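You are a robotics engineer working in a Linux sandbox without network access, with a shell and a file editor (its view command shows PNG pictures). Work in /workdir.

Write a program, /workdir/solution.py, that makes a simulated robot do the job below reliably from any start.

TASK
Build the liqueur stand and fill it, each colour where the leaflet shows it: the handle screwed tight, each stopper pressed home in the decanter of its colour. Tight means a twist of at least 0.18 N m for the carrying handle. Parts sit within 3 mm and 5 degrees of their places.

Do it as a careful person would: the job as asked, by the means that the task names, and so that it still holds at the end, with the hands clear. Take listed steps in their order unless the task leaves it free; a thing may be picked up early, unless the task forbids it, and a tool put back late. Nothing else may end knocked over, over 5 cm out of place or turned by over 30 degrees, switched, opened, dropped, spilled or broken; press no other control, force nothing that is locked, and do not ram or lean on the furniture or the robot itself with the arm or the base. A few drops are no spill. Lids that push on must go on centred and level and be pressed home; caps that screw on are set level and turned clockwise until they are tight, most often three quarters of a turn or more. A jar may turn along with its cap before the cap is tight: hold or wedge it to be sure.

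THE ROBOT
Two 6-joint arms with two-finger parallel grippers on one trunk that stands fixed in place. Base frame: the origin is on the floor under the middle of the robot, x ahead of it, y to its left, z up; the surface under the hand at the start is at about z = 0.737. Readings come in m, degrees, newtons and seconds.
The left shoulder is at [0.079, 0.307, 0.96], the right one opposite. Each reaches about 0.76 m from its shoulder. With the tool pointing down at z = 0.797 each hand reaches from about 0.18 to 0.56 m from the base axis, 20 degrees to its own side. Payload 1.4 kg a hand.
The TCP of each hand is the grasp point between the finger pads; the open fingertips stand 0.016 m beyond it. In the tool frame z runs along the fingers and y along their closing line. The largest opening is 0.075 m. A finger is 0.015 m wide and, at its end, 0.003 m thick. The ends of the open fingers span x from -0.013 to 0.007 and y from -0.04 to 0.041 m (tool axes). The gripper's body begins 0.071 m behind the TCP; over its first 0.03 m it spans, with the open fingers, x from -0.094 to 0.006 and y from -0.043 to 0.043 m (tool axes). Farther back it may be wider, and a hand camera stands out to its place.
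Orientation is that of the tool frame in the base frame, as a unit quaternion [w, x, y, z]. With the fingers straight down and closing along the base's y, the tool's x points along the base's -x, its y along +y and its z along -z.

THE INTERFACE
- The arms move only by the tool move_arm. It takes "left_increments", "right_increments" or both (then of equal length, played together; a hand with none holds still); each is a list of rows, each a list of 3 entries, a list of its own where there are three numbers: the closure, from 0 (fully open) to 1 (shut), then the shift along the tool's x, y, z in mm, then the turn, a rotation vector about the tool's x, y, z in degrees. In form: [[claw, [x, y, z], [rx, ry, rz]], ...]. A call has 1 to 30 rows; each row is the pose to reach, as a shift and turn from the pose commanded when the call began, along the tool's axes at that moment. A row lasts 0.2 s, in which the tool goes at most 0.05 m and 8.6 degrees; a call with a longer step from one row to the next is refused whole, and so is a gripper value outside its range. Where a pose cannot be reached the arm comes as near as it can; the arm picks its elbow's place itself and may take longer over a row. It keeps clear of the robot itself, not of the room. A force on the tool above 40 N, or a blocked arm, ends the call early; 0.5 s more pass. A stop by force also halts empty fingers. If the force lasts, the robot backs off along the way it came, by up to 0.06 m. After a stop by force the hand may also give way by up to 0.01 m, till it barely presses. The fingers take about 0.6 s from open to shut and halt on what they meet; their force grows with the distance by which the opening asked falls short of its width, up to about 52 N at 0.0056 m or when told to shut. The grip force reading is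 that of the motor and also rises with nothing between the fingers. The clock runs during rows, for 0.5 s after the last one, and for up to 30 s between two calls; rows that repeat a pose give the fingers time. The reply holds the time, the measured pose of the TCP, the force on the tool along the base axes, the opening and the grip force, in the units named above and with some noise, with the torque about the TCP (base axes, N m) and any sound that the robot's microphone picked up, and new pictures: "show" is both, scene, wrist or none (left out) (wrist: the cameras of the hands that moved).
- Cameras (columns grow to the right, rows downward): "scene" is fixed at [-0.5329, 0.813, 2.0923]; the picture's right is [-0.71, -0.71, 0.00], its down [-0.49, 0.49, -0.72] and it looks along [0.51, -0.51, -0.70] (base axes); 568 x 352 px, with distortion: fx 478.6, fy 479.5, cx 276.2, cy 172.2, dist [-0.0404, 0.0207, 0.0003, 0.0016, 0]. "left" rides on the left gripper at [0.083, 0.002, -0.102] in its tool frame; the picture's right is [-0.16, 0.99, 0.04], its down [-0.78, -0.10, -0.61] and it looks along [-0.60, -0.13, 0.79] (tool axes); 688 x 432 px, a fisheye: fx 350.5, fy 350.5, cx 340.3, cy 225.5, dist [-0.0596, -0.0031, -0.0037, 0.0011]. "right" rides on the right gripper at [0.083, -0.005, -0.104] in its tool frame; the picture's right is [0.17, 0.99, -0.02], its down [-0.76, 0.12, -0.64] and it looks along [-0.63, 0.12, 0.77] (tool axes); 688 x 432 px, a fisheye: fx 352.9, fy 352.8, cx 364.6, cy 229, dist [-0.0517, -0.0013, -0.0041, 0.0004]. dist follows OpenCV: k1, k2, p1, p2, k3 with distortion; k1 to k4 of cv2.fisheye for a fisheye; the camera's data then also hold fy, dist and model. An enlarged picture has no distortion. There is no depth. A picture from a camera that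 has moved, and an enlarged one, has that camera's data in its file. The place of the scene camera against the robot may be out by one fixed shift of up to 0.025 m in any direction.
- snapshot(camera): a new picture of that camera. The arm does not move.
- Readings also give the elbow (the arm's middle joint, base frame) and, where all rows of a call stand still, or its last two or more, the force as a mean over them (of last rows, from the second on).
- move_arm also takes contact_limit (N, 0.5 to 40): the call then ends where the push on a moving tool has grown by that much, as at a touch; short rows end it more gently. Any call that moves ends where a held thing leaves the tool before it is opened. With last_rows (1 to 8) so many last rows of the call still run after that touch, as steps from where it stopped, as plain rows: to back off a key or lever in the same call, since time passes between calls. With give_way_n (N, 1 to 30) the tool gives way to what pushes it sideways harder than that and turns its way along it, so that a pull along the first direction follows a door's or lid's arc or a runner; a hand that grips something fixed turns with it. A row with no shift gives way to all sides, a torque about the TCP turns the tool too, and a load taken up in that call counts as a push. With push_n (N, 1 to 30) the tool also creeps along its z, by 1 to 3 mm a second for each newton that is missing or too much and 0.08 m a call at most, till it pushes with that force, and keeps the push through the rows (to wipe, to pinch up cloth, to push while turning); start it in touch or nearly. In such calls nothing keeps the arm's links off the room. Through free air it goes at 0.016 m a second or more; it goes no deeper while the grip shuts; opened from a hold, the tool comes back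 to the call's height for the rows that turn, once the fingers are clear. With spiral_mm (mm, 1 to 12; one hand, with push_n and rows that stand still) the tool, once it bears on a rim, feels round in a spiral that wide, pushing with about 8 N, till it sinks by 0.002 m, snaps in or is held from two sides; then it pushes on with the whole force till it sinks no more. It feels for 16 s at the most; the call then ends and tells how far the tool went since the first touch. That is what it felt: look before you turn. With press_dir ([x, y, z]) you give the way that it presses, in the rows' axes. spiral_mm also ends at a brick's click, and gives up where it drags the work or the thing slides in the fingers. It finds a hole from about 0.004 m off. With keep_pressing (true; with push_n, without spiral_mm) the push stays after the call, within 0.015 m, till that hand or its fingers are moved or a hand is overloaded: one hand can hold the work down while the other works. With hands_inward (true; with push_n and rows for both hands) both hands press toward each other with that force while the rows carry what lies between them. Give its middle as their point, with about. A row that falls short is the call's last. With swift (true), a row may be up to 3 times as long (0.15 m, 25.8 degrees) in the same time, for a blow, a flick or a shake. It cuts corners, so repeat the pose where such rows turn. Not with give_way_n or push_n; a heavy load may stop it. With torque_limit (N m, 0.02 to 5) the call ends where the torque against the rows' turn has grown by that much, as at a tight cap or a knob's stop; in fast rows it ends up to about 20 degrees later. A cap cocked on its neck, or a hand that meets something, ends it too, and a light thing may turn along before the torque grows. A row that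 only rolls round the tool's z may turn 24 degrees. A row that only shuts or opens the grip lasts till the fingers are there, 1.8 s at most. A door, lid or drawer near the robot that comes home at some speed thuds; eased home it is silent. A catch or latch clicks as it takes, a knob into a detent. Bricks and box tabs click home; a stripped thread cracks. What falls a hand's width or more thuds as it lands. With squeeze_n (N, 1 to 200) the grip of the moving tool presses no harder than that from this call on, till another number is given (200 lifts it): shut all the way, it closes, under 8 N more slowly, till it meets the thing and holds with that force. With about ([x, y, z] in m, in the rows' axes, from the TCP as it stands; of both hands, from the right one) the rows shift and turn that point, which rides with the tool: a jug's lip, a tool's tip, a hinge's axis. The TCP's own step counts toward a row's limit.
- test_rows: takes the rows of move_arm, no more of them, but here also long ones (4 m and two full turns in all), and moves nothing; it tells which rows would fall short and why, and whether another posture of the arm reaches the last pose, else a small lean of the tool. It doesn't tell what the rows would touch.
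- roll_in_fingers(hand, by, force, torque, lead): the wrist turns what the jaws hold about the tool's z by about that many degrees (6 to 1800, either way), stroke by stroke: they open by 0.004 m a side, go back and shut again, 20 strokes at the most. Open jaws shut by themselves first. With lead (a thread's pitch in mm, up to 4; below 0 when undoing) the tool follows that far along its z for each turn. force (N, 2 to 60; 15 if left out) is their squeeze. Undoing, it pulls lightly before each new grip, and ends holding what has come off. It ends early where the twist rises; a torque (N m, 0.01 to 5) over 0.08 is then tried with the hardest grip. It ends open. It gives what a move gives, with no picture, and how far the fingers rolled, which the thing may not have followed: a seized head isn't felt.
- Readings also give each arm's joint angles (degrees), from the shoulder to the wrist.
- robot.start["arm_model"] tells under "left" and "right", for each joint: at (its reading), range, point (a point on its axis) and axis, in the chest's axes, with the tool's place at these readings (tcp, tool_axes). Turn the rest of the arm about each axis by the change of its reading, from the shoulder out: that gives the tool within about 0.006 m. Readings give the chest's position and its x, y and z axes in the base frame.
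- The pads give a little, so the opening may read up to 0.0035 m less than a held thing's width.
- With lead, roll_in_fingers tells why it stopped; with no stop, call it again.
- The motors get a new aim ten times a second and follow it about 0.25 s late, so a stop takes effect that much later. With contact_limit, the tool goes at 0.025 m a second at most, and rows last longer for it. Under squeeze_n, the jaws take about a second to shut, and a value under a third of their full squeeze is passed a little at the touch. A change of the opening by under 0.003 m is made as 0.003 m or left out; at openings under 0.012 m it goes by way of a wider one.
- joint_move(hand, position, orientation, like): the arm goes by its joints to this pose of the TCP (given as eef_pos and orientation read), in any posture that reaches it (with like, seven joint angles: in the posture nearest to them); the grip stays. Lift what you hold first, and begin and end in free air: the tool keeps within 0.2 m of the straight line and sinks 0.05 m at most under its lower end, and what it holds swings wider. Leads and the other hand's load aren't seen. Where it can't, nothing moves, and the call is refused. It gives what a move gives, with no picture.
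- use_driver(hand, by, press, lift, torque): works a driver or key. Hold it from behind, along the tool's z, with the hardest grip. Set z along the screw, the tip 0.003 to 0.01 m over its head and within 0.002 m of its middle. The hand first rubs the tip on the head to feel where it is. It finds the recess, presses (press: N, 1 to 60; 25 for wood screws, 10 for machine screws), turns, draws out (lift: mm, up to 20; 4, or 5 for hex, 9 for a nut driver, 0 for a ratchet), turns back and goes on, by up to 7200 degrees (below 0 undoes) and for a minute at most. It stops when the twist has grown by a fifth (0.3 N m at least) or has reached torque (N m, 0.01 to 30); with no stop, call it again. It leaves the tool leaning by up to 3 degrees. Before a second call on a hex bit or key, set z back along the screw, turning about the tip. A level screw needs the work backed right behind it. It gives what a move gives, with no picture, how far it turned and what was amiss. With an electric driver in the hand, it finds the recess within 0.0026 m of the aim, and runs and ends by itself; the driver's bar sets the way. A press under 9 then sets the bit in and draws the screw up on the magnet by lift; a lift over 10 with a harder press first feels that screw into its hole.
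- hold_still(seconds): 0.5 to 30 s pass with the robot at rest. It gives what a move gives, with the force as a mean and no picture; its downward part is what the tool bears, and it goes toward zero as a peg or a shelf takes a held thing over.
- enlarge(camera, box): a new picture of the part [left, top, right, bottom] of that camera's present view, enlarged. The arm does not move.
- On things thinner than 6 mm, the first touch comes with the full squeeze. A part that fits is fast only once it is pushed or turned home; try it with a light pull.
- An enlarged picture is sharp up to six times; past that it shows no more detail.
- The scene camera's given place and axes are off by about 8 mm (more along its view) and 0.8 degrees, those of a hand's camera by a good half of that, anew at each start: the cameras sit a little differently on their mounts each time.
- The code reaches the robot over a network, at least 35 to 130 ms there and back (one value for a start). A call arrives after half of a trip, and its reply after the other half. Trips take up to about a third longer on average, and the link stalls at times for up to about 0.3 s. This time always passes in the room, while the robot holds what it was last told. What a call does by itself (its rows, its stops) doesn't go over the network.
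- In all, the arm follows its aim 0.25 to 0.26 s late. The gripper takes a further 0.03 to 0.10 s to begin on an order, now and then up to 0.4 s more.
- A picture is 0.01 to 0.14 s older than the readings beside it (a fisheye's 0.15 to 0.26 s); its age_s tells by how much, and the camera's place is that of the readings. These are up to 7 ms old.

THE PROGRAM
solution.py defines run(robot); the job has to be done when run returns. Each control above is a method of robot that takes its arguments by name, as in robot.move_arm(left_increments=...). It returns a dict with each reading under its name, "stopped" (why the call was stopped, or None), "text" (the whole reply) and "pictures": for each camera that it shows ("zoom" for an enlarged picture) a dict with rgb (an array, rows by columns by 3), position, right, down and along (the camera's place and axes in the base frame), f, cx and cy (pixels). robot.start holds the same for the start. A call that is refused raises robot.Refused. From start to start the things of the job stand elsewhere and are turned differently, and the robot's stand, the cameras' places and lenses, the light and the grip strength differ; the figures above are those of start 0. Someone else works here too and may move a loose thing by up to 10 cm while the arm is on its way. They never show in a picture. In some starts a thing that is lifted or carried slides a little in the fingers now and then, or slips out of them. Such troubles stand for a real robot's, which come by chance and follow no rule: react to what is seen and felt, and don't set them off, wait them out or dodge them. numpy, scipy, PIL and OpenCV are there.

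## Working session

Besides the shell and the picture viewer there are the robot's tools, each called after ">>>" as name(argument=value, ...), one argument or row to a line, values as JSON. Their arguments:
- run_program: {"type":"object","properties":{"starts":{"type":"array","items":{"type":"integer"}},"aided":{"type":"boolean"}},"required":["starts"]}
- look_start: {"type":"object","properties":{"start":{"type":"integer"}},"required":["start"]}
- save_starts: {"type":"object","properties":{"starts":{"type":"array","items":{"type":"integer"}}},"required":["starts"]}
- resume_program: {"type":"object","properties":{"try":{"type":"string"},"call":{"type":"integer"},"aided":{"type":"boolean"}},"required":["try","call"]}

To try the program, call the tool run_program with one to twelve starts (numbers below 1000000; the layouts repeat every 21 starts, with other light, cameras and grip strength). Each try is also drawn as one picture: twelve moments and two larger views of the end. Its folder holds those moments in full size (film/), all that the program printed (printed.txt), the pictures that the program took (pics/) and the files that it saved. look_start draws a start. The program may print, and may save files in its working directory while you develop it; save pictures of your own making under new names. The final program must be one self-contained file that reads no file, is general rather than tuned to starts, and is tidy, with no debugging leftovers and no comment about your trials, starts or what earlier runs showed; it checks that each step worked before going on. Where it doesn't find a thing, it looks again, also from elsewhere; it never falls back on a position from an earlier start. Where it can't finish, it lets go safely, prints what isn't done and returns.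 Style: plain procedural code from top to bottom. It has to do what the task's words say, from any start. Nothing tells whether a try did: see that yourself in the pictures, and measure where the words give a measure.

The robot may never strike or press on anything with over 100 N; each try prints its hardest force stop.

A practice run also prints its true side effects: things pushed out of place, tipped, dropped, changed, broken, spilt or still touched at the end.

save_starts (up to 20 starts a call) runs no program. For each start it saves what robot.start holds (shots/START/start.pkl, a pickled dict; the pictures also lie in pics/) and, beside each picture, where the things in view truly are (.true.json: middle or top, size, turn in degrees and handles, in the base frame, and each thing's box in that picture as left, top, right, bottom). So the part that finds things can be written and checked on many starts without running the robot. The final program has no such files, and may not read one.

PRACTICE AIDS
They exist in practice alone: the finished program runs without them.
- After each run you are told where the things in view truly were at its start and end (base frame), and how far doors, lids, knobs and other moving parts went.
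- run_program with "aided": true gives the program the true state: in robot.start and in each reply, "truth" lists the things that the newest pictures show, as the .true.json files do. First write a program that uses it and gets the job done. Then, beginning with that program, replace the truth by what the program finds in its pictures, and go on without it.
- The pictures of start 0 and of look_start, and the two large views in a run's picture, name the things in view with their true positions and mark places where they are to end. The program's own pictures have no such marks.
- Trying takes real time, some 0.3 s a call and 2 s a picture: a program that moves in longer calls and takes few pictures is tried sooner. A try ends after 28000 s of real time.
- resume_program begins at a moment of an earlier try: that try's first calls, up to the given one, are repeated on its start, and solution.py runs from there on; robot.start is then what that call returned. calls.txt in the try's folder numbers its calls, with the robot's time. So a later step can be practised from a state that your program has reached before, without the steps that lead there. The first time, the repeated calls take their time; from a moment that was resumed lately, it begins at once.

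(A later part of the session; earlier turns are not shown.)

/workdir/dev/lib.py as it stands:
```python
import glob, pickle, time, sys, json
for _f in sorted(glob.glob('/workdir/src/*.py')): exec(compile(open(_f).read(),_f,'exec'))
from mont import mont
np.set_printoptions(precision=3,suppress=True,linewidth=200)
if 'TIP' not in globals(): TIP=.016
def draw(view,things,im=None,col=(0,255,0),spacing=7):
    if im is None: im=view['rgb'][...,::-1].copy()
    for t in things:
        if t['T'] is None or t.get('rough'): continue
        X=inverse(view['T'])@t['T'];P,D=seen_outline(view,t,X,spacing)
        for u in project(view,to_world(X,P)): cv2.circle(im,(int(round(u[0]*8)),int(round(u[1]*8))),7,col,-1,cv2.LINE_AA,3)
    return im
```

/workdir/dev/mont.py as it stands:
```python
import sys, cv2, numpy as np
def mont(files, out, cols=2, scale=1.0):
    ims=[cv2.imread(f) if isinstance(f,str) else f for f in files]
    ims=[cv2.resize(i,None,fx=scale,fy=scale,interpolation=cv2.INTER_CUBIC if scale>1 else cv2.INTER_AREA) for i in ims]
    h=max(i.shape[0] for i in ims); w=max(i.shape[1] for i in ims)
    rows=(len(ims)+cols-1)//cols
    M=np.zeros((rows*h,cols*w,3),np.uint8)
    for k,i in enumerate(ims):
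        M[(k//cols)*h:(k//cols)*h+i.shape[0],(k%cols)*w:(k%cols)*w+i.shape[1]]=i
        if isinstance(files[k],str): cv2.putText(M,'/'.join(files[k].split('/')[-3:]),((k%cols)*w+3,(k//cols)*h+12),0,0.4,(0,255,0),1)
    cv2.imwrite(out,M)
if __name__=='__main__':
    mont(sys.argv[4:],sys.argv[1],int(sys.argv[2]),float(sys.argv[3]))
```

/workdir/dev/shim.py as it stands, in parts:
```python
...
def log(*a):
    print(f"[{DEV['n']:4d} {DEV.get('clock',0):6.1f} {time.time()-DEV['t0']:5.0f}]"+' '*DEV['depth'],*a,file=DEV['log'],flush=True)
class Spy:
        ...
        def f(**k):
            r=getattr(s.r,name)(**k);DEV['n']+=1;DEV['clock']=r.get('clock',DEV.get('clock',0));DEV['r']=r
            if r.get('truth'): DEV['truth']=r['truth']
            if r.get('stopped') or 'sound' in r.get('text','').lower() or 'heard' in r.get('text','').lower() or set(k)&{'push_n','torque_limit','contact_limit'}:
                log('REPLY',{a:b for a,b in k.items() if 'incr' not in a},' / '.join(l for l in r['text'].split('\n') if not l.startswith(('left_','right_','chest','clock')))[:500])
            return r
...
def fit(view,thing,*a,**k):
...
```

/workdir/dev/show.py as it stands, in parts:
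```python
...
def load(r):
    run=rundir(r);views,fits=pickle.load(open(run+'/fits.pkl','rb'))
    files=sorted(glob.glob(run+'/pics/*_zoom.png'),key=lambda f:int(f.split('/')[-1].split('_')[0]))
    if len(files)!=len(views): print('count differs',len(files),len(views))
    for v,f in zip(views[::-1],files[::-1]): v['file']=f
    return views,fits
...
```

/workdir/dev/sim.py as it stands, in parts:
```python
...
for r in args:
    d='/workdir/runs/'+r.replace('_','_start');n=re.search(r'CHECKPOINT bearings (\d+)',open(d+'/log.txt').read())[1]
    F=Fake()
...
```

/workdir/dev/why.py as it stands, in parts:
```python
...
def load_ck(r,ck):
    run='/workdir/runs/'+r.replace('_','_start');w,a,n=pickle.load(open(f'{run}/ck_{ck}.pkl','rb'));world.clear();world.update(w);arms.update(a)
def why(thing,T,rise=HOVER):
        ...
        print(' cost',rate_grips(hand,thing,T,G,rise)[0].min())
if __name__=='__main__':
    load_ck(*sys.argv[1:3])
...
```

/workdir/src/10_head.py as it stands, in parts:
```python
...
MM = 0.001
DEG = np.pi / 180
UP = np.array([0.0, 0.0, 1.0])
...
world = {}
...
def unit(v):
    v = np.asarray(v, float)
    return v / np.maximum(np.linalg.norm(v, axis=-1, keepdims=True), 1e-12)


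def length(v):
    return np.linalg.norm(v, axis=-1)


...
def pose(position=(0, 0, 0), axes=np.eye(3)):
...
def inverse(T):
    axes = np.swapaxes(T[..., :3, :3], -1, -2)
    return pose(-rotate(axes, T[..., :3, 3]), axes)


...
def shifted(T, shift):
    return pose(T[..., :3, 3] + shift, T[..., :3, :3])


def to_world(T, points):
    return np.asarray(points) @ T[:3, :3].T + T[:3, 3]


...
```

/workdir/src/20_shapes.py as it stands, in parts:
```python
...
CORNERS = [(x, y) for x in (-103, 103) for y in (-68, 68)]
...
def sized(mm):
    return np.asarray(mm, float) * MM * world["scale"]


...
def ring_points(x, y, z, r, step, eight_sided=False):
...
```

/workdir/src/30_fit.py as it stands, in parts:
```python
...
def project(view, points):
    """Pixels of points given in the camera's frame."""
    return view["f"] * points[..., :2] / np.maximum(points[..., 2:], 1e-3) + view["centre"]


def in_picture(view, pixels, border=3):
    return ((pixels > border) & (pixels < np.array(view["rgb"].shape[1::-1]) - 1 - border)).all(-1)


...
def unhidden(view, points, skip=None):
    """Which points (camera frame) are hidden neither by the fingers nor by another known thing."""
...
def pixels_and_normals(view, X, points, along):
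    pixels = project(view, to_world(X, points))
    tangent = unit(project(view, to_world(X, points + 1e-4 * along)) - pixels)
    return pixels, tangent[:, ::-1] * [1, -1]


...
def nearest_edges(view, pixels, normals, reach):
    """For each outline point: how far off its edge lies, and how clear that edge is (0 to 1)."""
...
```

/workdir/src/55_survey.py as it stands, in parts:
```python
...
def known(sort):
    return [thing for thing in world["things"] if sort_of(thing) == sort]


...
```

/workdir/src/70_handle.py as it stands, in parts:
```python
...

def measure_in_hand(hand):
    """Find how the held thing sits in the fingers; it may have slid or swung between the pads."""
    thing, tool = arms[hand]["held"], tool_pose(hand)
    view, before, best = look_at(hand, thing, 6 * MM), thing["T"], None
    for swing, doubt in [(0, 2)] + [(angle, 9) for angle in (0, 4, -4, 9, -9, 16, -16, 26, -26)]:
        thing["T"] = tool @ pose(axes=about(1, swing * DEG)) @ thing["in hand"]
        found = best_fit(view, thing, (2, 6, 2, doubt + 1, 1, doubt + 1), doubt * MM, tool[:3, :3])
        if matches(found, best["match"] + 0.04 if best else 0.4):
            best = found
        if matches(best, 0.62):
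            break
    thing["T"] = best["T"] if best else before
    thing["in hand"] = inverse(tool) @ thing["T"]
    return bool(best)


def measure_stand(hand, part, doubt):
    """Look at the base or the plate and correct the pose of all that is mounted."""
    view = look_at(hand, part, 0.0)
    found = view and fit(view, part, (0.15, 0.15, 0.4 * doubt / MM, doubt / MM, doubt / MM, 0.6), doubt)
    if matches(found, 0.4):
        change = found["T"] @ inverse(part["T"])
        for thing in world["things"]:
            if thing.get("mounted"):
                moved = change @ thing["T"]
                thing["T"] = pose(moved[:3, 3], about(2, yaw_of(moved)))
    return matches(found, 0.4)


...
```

```bash
cd /workdir/dev; cat > f1.py <<'E'
from why import *
from show import load
import re
def setview(v):
    v=dict(v,rgb=cv2.imread(v['file'])[...,::-1].copy(),cache={});world['things']=v['things'];world['scale']=v['scale'];world['table']=v['table'];return v
def bear(r):
    return int(re.search(r'CHECKPOINT bearings (\d+)',open('/workdir/runs/'+r.replace('_','_start')+'/log.txt').read()).group(1))
if __name__=='__main__':
  for r in sys.argv[1:]:
    load_ck(r,bear(r));views,fits=load(r)
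    for v in views:
        if v['by']!='look_at': continue
        F=[f for f in fits if f['n']==v['n']]
        if not F or F[0]['by']!='measure_in_hand' or F[0]['kind']!='pillar': continue
        v=setview(v);base=[t for t in v['things'] if t['kind']=='base'][0];P=F[-1]['T'][:3,3]
        H=to_world(base['T'],sized([(*c,22.3) for c in CORNERS]));h=H[length(H-P).argmin()]
        if length(h-P)>.03: continue
        ring=ring_points(0,0,0,1,.1);X=inverse(v['T'])@pose(h);rad=float(sized(4.1));d=np.zeros(3)
        if not in_picture(v,project(v,to_world(X,ring[:,:3]*rad)),5).all(): continue
        for reach in (20,12,7,4,3,2):
            pts=ring[:,:3]*rad+d;px,nm=pixels_and_normals(v,X,pts,ring[:,3:]);off,cl=nearest_edges(v,px,nm,reach)
            cl=cl*unhidden(v,to_world(X,pts),base)
            J=np.stack([((project(v,to_world(X,pts+1e-5*e))-px)*nm).sum(1)/1e-5 for e in (np.array([1,0,0]),np.array([0,1,0]),ring[:,:3])],1)
            s=np.zeros(3)
            for _ in range(4):
                w=cl/(1+((off-J@s)/(.15+.3*reach))**2)**1.5;s=np.linalg.lstsq(J*w[:,None]**.5,off*w**.5,rcond=None)[0]
            d[:2]+=s[:2];rad+=s[2]
        e=v['T'][:3,3]-h
        print(r,v['n'],'elev',round(np.degrees(np.arcsin(unit(e)[2]))),'dist',round(length(e)*1000),'r',round(rad*1000/world['scale'],3),'d',d*1000,'match',np.mean(cl*(abs(off-J@s)<1)).round(2),'scale',round(world['scale'],3))
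E
OMP_NUM_THREADS=1 python3 f1.py 024_112 024_105 024_106 024_108 024_109 024_113 024_118 024_121
```

```text
024_112 128 elev 24 dist 140 r 4.824 d [ 3.798 -1.054  0.   ] match 0.56 scale 1.027
024_112 137 elev 23 dist 137 r 4.74 d [ 2.152 -0.001  0.   ] match 0.52 scale 1.027
024_112 144 elev 24 dist 139 r 4.434 d [-1.816 -0.09   0.   ] match 0.57 scale 1.027
024_112 153 elev 23 dist 137 r 4.687 d [1.574 1.413 0.   ] match 0.57 scale 1.027
024_112 159 elev 24 dist 140 r 4.676 d [-0.471  0.855  0.   ] match 0.61 scale 1.027
024_105 136 elev 68 dist 188 r 4.358 d [1.541 1.868 0.   ] match 0.75 scale 0.996
024_105 143 elev 66 dist 171 r 4.345 d [-0.638 -1.26   0.   ] match 0.4 scale 0.996
024_105 178 elev 58 dist 177 r 4.498 d [-0.781  0.836  0.   ] match 0.43 scale 0.996
024_105 202 elev 62 dist 184 r 4.368 d [-0.845 -0.387  0.   ] match 0.86 scale 0.996
024_105 205 elev 60 dist 169 r 4.46 d [-0.256  1.239  0.   ] match 0.54 scale 0.996
024_105 214 elev 60 dist 169 r 4.586 d [1.903 0.763 0.   ] match 0.36 scale 0.996
024_105 218 elev 60 dist 169 r 4.5 d [-0.728  1.051  0.   ] match 0.45 scale 0.996
024_105 246 elev 67 dist 195 r 4.356 d [-1.346 -0.561  0.   ] match 0.91 scale 0.996
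024_105 250 elev 65 dist 178 r 4.572 d [-0.316  0.273  0.   ] match 0.37 scale 0.996
024_106 129 elev 15 dist 152 r 4.707 d [0.493 0.516 0.   ] match 0.84 scale 1.031
024_106 139 elev 14 dist 151 r 4.812 d [ 2.55  -1.389  0.   ] match 0.84 scale 1.031
024_106 143 elev 11 dist 149 r 4.76 d [1.225 0.564 0.   ] match 0.85 scale 1.031
024_106 153 elev 11 dist 149 r 4.775 d [ 3.096 -0.221  0.   ] match 0.8 scale 1.031
024_106 158 elev 11 dist 149 r 4.681 d [-0.021  1.862  0.   ] match 0.8 scale 1.031
024_106 195 elev 14 dist 152 r 4.757 d [1.788 0.101 0.   ] match 0.83 scale 1.031
024_106 224 elev 35 dist 160 r 4.327 d [ 1.521 -0.642  0.   ] match 0.65 scale 1.031
024_106 254 elev 35 dist 161 r 4.705 d [ 0.248 -0.317  0.   ] match 0.76 scale 1.031
024_106 283 elev 7 dist 148 r 3.987 d [ 1.922 -1.755  0.   ] match 0.43 scale 1.031
024_108 114 elev 34 dist 158 r 4.274 d [ 0.164 -0.317  0.   ] match 0.75 scale 0.988
024_108 149 elev 29 dist 154 r 4.236 d [-0.01   0.889  0.   ] match 0.76 scale 0.988
024_108 171 elev 63 dist 186 r 4.521 d [-0.942 -1.004  0.   ] match 0.9 scale 0.988
024_108 174 elev 60 dist 169 r 4.528 d [ 0.444 -0.772  0.   ] match 0.49 scale 0.988
024_108 208 elev 61 dist 162 r 4.441 d [-2.011 -0.321  0.   ] match 0.62 scale 0.988
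024_109 148 elev 19 dist 134 r 4.146 d [ 1.284 -0.331  0.   ] match 0.73 scale 0.975
024_109 187 elev 27 dist 151 r 4.393 d [3.165 1.994 0.   ] match 0.54 scale 0.975
024_109 219 elev 62 dist 156 r 4.117 d [-0.69  -0.602  0.   ] match 0.45 scale 0.975
024_109 250 elev 17 dist 134 r 4.702 d [ 2.038 -1.339  0.   ] match 0.85 scale 0.975
024_109 259 elev 17 dist 134 r 0.046 d [ 1.066 -0.965  0.   ] match 0.72 scale 0.975
024_109 262 elev 17 dist 134 r 4.637 d [ 0.899 -1.305  0.   ] match 0.85 scale 0.975
024_113 130 elev 40 dist 166 r 4.408 d [ 0.915 -0.69   0.   ] match 0.69 scale 1.026
024_113 163 elev 33 dist 161 r 4.379 d [0.625 0.536 0.   ] match 0.7 scale 1.026
024_113 196 elev 35 dist 146 r 4.589 d [-1.378 -2.363  0.   ] match 0.62 scale 1.026
024_113 225 elev 61 dist 157 r 4.462 d [-0.961  0.873  0.   ] match 0.55 scale 1.026
024_118 97 elev 65 dist 184 r 4.314 d [0.138 2.704 0.   ] match 0.74 scale 1.081
024_118 104 elev 62 dist 166 r 4.539 d [ 0.332 -2.071  0.   ] match 0.43 scale 1.081
024_118 133 elev 63 dist 190 r 4.301 d [ 1.829 -2.575  0.   ] match 0.74 scale 1.081
024_118 137 elev 59 dist 174 r 2.499 d [-1.756 -0.651  0.   ] match 0.0 scale 1.081
024_118 212 elev 60 dist 168 r 4.989 d [-0.716 -0.298  0.   ] match 0.1 scale 1.081
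024_121 127 elev 34 dist 160 r 4.315 d [1.174 0.242 0.   ] match 0.62 scale 1.023
024_121 161 elev 27 dist 156 r 4.541 d [ 3.1   -0.133  0.   ] match 0.54 scale 1.023
024_121 194 elev 20 dist 152 r 4.636 d [ 0.56  -0.653  0.   ] match 0.84 scale 1.023
024_121 227 elev 47 dist 167 r 4.669 d [-0.302 -1.411  0.   ] match 0.53 scale 1.023
```

```bash
cd /workdir/dev; cat > f2.py <<'E'
from f1 import *
for r in sys.argv[1:]:
    load_ck(r,bear(r));B0=known('base')[0]['T'];views,fits=load(r);last=-99
    for v in views:
        F=[f for f in fits if f['n']==v['n']]
        if not F or F[0]['by']!='measure_stand' or F[0]['kind']!='base': continue
        v=setview(v);base=[t for t in v['things'] if t['kind']=='base'][0];P=v['fingers'][0]['T'][:3,3]
        C=sized([(*c,22.3) for c in CORNERS]);c=C[length(to_world(B0,C)-P).argmin()];h=to_world(B0,c)
        if length(h-P)>.09: continue
        e=v['T'][:3,3]-h;ax=unit(-e*[1,1,0]);A=np.array([ax,np.cross(UP,ax),UP])
        best=None
        for s in (0,-3,3,-6,6,-10,10):
            base['T']=shifted(F[-1]['T'],unit(e)*s*MM)
            f=fit(v,base,(.5,.5,1,4,4,4))
            if f and (not best or f['match']>best['match']+.01): best=f
        f=best;cov=np.linalg.inv(f['info']+np.diag(1/(np.array([.5,.5,1,9,9,9])*np.repeat([DEG,MM],3))**2));J=A@f['T'][:3,:3]@np.hstack([np.cross(np.eye(3),c-f['centre'][:3,3]).T,np.eye(3)])
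        print(r,v['n'],v['hand'][0],'elev',round(np.degrees(np.arcsin(unit(e)[2]))),f"used {F[-1]['match']:.2f}",(A@(to_world(F[-1]['T'],c)-h)*1000).round(1),f"free {f['match']:.2f}/{f['count']}",(A@(to_world(f['T'],c)-h)*1000).round(1),'sd',(np.sqrt(np.diag(J@cov@J.T))*1000).round(1),'tilt',np.degrees(A@f['T'][:3,2])[:2].round(2))
E
OMP_NUM_THREADS=1 python3 f2.py 024_112 024_106 024_109 024_118 024_121
```

```text
024_112 124 r elev 30 used 0.60 [2.3 4.5 0.3] free 0.71/77 [-1.4  4.3  2.1] sd [0.2 0.2 0.1] tilt [ 0.03 -0.07]
024_112 129 r elev 24 used 0.60 [2.7 2.4 1.4] free 0.65/66 [0.6 2.3 2.3] sd [2.  0.3 0.8] tilt [-0.16  0.03]
024_112 138 r elev 24 used 0.62 [3.7 1.3 1.4] free 0.62/63 [3.5 1.2 1.5] sd [2.1 0.3 0.8] tilt [ 0.01 -0.03]
024_112 145 r elev 25 used 0.65 [3.  1.3 0.8] free 0.67/67 [1.8 1.3 1.3] sd [1.9 0.2 0.8] tilt [-0.    0.02]
024_112 154 r elev 24 used 0.57 [3.9 1.9 1.1] free 0.61/63 [1.1 2.2 2.1] sd [2.  0.3 0.8] tilt [-0.02  0.05]
024_112 160 r elev 25 used 0.61 [3.4 2.7 1. ] free 0.66/67 [1.5 2.8 1.9] sd [2.  0.2 0.8] tilt [-0.12  0.09]
024_106 127 l elev 21 used 0.77 [ 1.4  0.1 -0.1] free 0.77/128 [ 1.4  0.1 -0. ] sd [0.1 0.2 0.1] tilt [0.09 0.06]
024_106 130 l elev 15 used 0.69 [ 2.  -0.5  0.1] free 0.67/133 [ 2.  -0.8  0.1] sd [0.1 0.3 0.1] tilt [0.08 0.05]
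024_106 140 l elev 14 used 0.70 [ 2.1 -2.3  0.6] free 0.71/118 [ 1.8 -2.3  0.6] sd [0.1 0.4 0.1] tilt [0.06 0.15]
024_106 144 l elev 12 used 0.66 [ 1.1 -2.5  0.7] free 0.69/117 [ 1.1 -2.6  0.7] sd [0.1 0.5 0.1] tilt [0.09 0.03]
024_106 154 l elev 11 used 0.66 [ 1.  -2.7  0.9] free 0.66/112 [ 1.  -2.7  0.8] sd [0.1 0.6 0.1] tilt [0.16 0.06]
024_106 159 l elev 11 used 0.66 [ 1.  -2.4  0.6] free 0.67/114 [ 1.  -2.4  0.5] sd [0.1 0.5 0.1] tilt [0.1  0.09]
024_106 192 l elev 20 used 0.79 [ 1.2  0.  -0.2] free 0.80/139 [ 1.2  0.  -0.2] sd [0.1 0.3 0.1] tilt [0.1 0.1]
024_106 196 l elev 15 used 0.66 [ 1.2 -0.3  0. ] free 0.66/127 [ 1.2 -0.5 -0. ] sd [0.1 0.4 0.1] tilt [0.12 0.07]
024_106 220 l elev 40 used 0.83 [0.8 1.6 0.2] free 0.82/223 [0.7 1.6 0.2] sd [0.2 0.1 0.2] tilt [-0.03 -0.1 ]
024_106 225 l elev 35 used 0.81 [0.7 0.9 0.2] free 0.81/218 [0.7 0.9 0.2] sd [0.2 0.1 0.2] tilt [ 0.04 -0.03]
024_106 250 l elev 40 used 0.86 [-0.1  1.1  0.5] free 0.86/210 [-0.2  1.   0.5] sd [0.2 0.1 0.2] tilt [0.11 0.03]
024_106 255 l elev 35 used 0.80 [0.  0.9 0.1] free 0.81/214 [-0.   0.8  0.1] sd [0.2 0.1 0.2] tilt [0.14 0.02]
024_106 280 l elev 15 used 0.70 [-1.7  0.4  0.8] free 0.73/167 [-2.4  0.4  1. ] sd [0.5 0.1 0.2] tilt [0.05 0.05]
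024_106 284 l elev 7 used 0.69 [-1.7  0.1  0.5] free 0.72/155 [-0.7  0.2  0.3] sd [0.9 0.2 0.2] tilt [-0.11  0.12]
024_109 142 l elev 26 used 0.70 [ 0.6 -1.6 -0.1] free 0.71/274 [ 0.7 -1.6 -0.2] sd [0.2 0.1 0.1] tilt [-0.03  0.17]
024_109 149 l elev 19 used 0.70 [ 1.2 -1.9  0.4] free 0.72/273 [ 1.4 -2.   0.3] sd [0.2 0.1 0.1] tilt [-0.07  0.18]
024_109 182 r elev 33 used 0.77 [-0.6 -0.1 -0.4] free 0.76/258 [-0.6 -0.1 -0.4] sd [0.1 0.1 0.1] tilt [0.21 0.13]
024_109 188 r elev 26 used 0.69 [-0.5  0.3  0.6] free 0.71/245 [0.5 1.  0.3] sd [0.1 0.1 0.1] tilt [-0.12  0.01]
024_109 216 l elev 66 used 0.82 [ 0.8 -1.1  0.6] free 0.82/348 [ 0.8 -1.1  0.6] sd [0.1 0.1 0.1] tilt [0.12 0.15]
024_109 220 l elev 63 used 0.78 [ 0.2 -0.5  0.6] free 0.79/340 [ 0.2 -0.5  0.6] sd [0.1 0.1 0.1] tilt [0.1  0.06]
024_109 248 l elev 25 used 0.79 [0.2 1.6 0.6] free 0.79/220 [0.1 1.6 0.6] sd [0.3 0.1 0.1] tilt [-0.03  0.1 ]
024_109 251 l elev 18 used 0.70 [0.  2.1 0.7] free 0.72/214 [-0.6  2.   0.8] sd [0.4 0.2 0.1] tilt [-0.05  0.2 ]
024_109 260 l elev 17 used 0.66 [-0.5  1.7  1.7] free 0.69/211 [-0.6  1.6  1.8] sd [0.4 0.2 0.1] tilt [-0.16  0.03]
024_109 263 l elev 18 used 0.73 [-0.4  1.3  1.6] free 0.74/211 [-0.3  1.4  1.6] sd [0.4 0.2 0.1] tilt [-0.14  0.05]
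024_118 98 r elev 65 used 0.68 [ 2.4 -2.  -0.3] free 0.70/99 [ 2.7 -2.  -1. ] sd [0.2 0.1 0.5] tilt [-0.14 -0.28]
024_118 105 r elev 62 used 0.65 [ 1.1 -1.1 -0.1] free 0.68/71 [ 0.9 -1.1  0.4] sd [0.2 0.2 0.6] tilt [0.21 0.01]
024_118 134 l elev 63 used 0.82 [-0.1 -2.9  0.4] free 0.82/295 [-0.1 -3.   0.4] sd [0.1 0.1 0.2] tilt [0.34 0.24]
024_118 138 l elev 59 used 0.80 [ 2.  -2.6  0.2] free 0.80/257 [ 2.  -2.6  0.1] sd [0.1 0.1 0.2] tilt [ 0.37 -0.  ]
024_118 206 l elev 62 used 0.74 [-2.5  0.3 -0.7] free 0.74/118 [-2.4  0.3 -0.7] sd [0.2 0.1 0.6] tilt [ 0.11 -0.01]
024_118 213 l elev 59 used 0.31 [-3.7  2.7 -0.8] free 0.37/98 [-0.6  3.2 -8.7] sd [0.3 0.3 1.1] tilt [ 0.16 -0.21]
024_118 214 l elev 59 used 0.43 [-9.8 -2.6 -1.2] free 0.71/109 [-7.  -2.6 -9.9] sd [0.1 0.1 0.5] tilt [0.04 0.16]
024_121 123 r elev 40 used 0.89 [ 0.8 -1.4  0.3] free 0.89/255 [ 0.8 -1.4  0.3] sd [0.2 0.2 0.1] tilt [-0.09 -0.04]
024_121 128 r elev 34 used 0.87 [ 0.9 -1.4  0.7] free 0.86/280 [ 0.9 -1.4  0.8] sd [0.2 0.1 0.1] tilt [-0.16 -0.03]
024_121 158 l elev 33 used 0.79 [ 1.4 -1.4 -0.5] free 0.80/228 [ 1.5 -1.4 -0.6] sd [0.1 0.1 0.1] tilt [-0.05  0.02]
024_121 162 l elev 27 used 0.74 [ 1.5 -0.4 -0.5] free 0.74/231 [ 1.5 -0.3 -0.5] sd [0.1 0.1 0.1] tilt [ 0.01 -0.01]
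024_121 189 l elev 25 used 0.75 [ 0.1 -1.  -0. ] free 0.75/162 [ 0. -1. -0.] sd [0.4 0.1 0.2] tilt [-0.    0.03]
024_121 195 l elev 20 used 0.74 [-2.4 -1.3  0.7] free 0.78/125 [-2.9 -1.4  0.9] sd [0.4 0.1 0.1] tilt [0.23 0.02]
024_121 224 l elev 50 used 0.86 [ 0.4  1.6 -0.1] free 0.88/118 [ 0.6  1.6 -0.3] sd [0.2 0.1 0.3] tilt [ 0.07 -0.08]
024_121 228 l elev 47 used 0.79 [ 0.6  0.  -0.4] free 0.82/110 [ 0.7  0.  -0.5] sd [0.2 0.1 0.3] tilt [-0.06 -0.06]
```

```bash
cd /workdir/runs; sed -n '135,160p;170,189p;205,228p' 024_start118/log.txt | cut -c1-200; cd ../dev; python3 show.py a 4 0.5 '024_118:144<n<154 or n in (137,212,213)'
```

```text
[ 133  207.7   214]     fit measure_in_hand pillar 0.71/275 d [-0.29 -0.47 -0.3 ] axis [ 0.07  1.61 57.27] foot [517.61  66.26  47.57]
[ 134  207.7   215]     fit measure_stand base 0.82/295 d [ 2.51 -2.65  1.01] axis [-0.07  0.21 57.3 ] foot [452.37 -51.46   0.8 ]
[ 135  209.6   217]     glide l [  1.46  -3.22 -17.66] miss [-0.71  0.18  1.02] [-0.23  0.44  0.11] F [-6.   3.5 -1.6] [-0.03 -0.02 -0.05] w 15.7 
[ 136  211.0   218]     glide l [ 0.71 -0.18 -1.02] miss [-0.27 -0.53  0.09] [-0.01  0.03  0.09] F [-10.1   4.3  -0.3] [ 0.04 -0.1  -0.01] w 15.7 
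[ 137  211.0   219]     fit measure_in_hand pillar 0.71/275 d [1.27 0.66 1.06] axis [-0.1  -0.01 57.3 ] foot [520.15  64.22  31.06]
[ 138  211.0   220]     fit measure_stand base 0.80/257 d [0.97 2.13 0.  ] axis [ 0.11  0.22 57.3 ] foot [453.28 -49.47   0.8 ]
[ 139  212.7   222]     glide l [-0.49  2.11 -4.14] miss [-2.57 -0.64 -1.34] [0.1  0.12 0.03] F [ 7.9 -4.9  0. ] [0.03 0.01 0.06] w 15.7 
[ 140  213.9   223]     glide l [2.57 0.64 1.34] miss [0.57 0.52 0.23] [-0.02 -0.23  0.04] F [ 1.5 -0.9 -0.3] [0.   0.   0.01] w 15.7 
[ 141  215.2   224]     glide l [-0.57 -0.52 -0.23] miss [1.   0.29 0.23] [-0.01 -0.23  0.01] F [ 6.  -3.1 -1.3] [-0.04  0.01  0.03] w 15.7 
[ 142  216.4   225]     glide l [-1.   -0.29 -0.23] miss [ 0.27  0.58 -0.08] [ 0.04 -0.1   0.03] F [-0.3 -0.6  0.1] [-0.03  0.    0.02] w 15.7 
[ 143  217.6   226]     glide l [-0.27 -0.58  0.08] miss [0.51 0.4  0.23] [ 0.01 -0.17 -0.04] F [-5.   1.9 -0.6] [ 0.01 -0.02 -0.01] w 15.7 
[ 144  219.2   228]     glide l [-0.51 -0.4  -8.23] miss [0.04 0.28 0.89] [ 0.23  0.33 -0.03] F [ 3.4 -1.6  0.5] [-0.04 -0.03 -0.04] w 15.7 
[ 145  221.0   230]     glide l [-0.04 -0.28 -9.87] miss [ 0.36 -0.44  1.76] [ 0.31  0.46 -0.04] F [-5.6  3.   1.5] [ 0.07  0.   -0.03] w 15.7 
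[ 145  221.0   230]  < lead_in True cpu 0.5
[ 147  223.6   232]    glide l [ 0.27 -0.08 40.  ] miss [ 0.33 -0.12 -2.63] [-0.02 -0.09 -0.08] F [ 1.1 -0.6 -1.9] [-0.02 -0.02 -0.03] w 29.7 
[ 147  223.6   232]  > sits_in left pillarbrass dict
[ 148  223.6   233]     fit sits_in pillar 0.08/428 d [ 0.75  0.25 -0.67] axis [ 0.8  -0.4  57.29] foot [520.27  66.37  11.03]
[ 148  223.6   233]     fit sits_in pillar 0.06/425 d [ 0.32  0.01 -0.05] axis [-0.16  0.25 57.3 ] foot [519.99  66.22  11.89]
[ 150  228.9   237]     fit sits_in pillar 0.09/287 d [-0.78 -0.36 -0.12] axis [-0.33  1.35 57.28] foot [518.97  65.35  11.83]
[ 150  228.9   237]     fit sits_in pillar 0.09/287 d [-0.78 -0.36 -0.12] axis [-0.33  1.35 57.28] foot [518.97  65.35  11.83]
[ 152  232.7   241]     fit sits_in pillar 0.24/295 d [-0.87 -0.33 -0.86] axis [-2.08 -0.12 57.26] foot [519.68  66.05  11.09]
[ 152  232.7   241]     fit sits_in pillar 0.24/295 d [-0.87 -0.33 -0.86] axis [-2.08 -0.12 57.26] foot [519.68  66.05  11.09]
[ 153  236.3   243]   > forget pillarbrass
[ 153  236.3   243]   < forget None cpu 0.0
[ 153  236.3   243]  < sits_in False cpu 0.9
[ 153  236.3   243]  > take_stock (pillar)
[ 167  258.6   268]   < scan None cpu 1.5
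[ 169  268.4   274]   > scan right [ 0.77 -0.07  0.75] 0.25
[ 170  268.4   275]   < scan None cpu 0.3
[ 171  271.6   277]   > scan right [ 0.47 -0.04  0.75] 0.25
[ 172  271.6   278]   < scan None cpu 0.6
[ 173  276.4   281]   > scan right [ 0.53 -0.61  0.75] 0.25
[ 174  276.4   283]   < scan None cpu 0.7
[ 176  284.6   287]   > scan left [0.77 0.05 0.75] 0.25
[ 177  284.6   289]   < scan None cpu 0.4
[ 179  291.2   293]   > scan right [ 0.29 -0.22  0.75] 0.25
[ 180  291.2   295]   < scan None cpu 0.9
[ 181  295.1   297]   > scan right [ 0.77 -0.22  0.75] 0.25
[ 182  295.1   298]   < scan None cpu 0.4
[ 184  303.4   303]   > scan left [0.8  0.44 0.75] 0.25
[ 185  303.4   306]   < scan None cpu 2.1
[ 187  313.3   312]   > scan right [ 0.47 -0.01  0.75] 0.25
[ 189  313.3   315]   < scan None cpu 0.7
[ 189  313.3   315]  < take_stock True cpu 11.4
[ 189  313.3   315]  PLAN pillar 1.23 left direct [327.44 -77.28 778.36] [-0.   -0.01 -1.  ] to [519.6   66.32 757.98] cpu 0
[ 189  313.3   315]  CHECKPOINT move pillar 189
[ 202  334.4   334]     fit measure_in_hand pillar 0.70/262 d [-0.28 -0.3  -0.39] axis [-0.12  0.23 57.3 ] foot [327.   -78.27  36.1 ]
[ 202  334.4   334]  < pick True cpu 2.3
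[ 202  334.4   334]  > lead_in left dict
[ 205  338.5   340]     fit measure_in_hand pillar 0.68/229 d [ 0.08 -0.46  0.31] axis [ 1.07  1.1  57.28] foot [510.34  62.67  45.56]
[ 206  338.5   341]     fit measure_stand base 0.74/118 d [-1.41  0.96 -1.6 ] axis [-0.06 -0.02 57.3 ] foot [451.91 -48.5   -0.8 ]
[ 207  340.4   343]     glide l [  7.3    3.98 -17.23] miss [-7.19 -3.64 11.05] [-0.84  1.61 -0.07] F [-4.7 -3.3 13.5] [0.08 0.2  0.02] w 15.7 
[ 208  341.6   344]     glide l [  7.19   3.64 -11.05] miss [-7.74 -2.84  8.97] [-0.69  1.8   0.25] F [-10.7  -2.2  19.5] [-0.01  0.22 -0.02] w 15.7 
[ 209  342.8   346]     glide l [ 7.74  2.84 -8.97] miss [-8.31 -1.68  7.16] [-0.47  1.69  0.16] F [-12.5  -4.2  24.7] [-0.13  0.3   0.01] w 15.7 
[ 210  344.0   348]     glide l [ 8.31  1.68 -7.16] miss [-8.15 -0.61  3.38] [0.03 1.89 0.39] F [-13.8  -6.9  29.9] [-0.12  0.32  0.04] w 15.7 
[ 211  345.2   349]     glide l [ 8.15  0.61 -3.38] miss [-8.74  0.39  0.82] [0.19 2.06 0.28] F [-13.   -6.8  30.9] [-0.1   0.44  0.06] w 15.7 
[ 212  345.2   351]     fit measure_in_hand pillar 0.56/253 d [-0.19 -0.09  0.29] axis [ 2.09  0.42 57.26] foot [508.13  67.4   29.45]
[ 212  345.2   351]     fit measure_in_hand pillar 0.56/253 d [-0.18 -0.09  0.3 ] axis [ 2.08  0.42 57.26] foot [508.14  67.4   29.46]
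[ 212  345.2   351]     fit measure_in_hand pillar 0.36/254 d [-2.3  -2.75 -3.48] axis [-2.52 -5.65 56.96] foot [508.36  67.91  25.79]
[ 212  345.2   351]     fit measure_in_hand pillar 0.31/249 d [-0.19 -0.47  1.02] axis [ 3.73  3.53 57.07] foot [507.13  65.21  30.31]
[ 212  345.2   351]     fit measure_in_hand pillar 0.37/255 d [-2.56 -3.23 -3.44] axis [-2.67 -5.51 56.97] foot [508.49  67.88  25.86]
[ 212  345.2   351]     fit measure_in_hand pillar 0.27/241 d [-0.21 -0.37  2.56] axis [ 6.64  6.88 56.49] foot [505.48  63.29  32.21]
[ 212  345.2   351]     fit measure_in_hand pillar 0.21/343 d [1.61 2.52 3.84] axis [ -5.58 -11.71  55.81] foot [514.42  77.14  33.8 ]
[ 212  345.2   351]     fit measure_in_hand pillar 0.24/220 d [-0.54  0.48 -4.32] axis [ 9.84 12.02 55.15] foot [503.27  61.1   26.18]
[ 212  345.2   351]     fit measure_in_hand pillar 0.21/279 d [-2.5  -5.12 -3.43] axis [-11.48 -20.01  52.45] foot [513.6   74.25  28.41]
[ 212  345.2   351]     fit measure_in_hand pillar 0.21/280 d [4.15 7.67 0.  ] axis [15.97 22.78 50.09] foot [504.62  62.48  33.3 ]
[ 213  345.2   353]     fit measure_stand base 0.31/96 d [ 3.23 -0.78 -0.05] axis [ 0.01 -0.03 57.3 ] foot [455.13 -49.26  -0.85]
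[ 214  345.2   355]     fit measure_stand base 0.43/111 d [ 2.66  7.24 -0.38] axis [-0.02  0.04 57.3 ] foot [454.59 -41.28  -1.18]
[ 215  347.9   356]     glide l [10.97  7.22 -4.48] miss [-9.83 -2.38  2.71] [-0.43  2.09  0.13] F [-16.5  -8.3  34. ] [-0.12  0.39  0.05] w 15.7 
[ 216  349.0   358]   REPLY {} left joints allow a turn about the tool's z of: [20.0, -20.0] / stops so far: 1, the hardest at 42 N / stopped in row 3 (left hand): the force on the tool passed its lim
6
```

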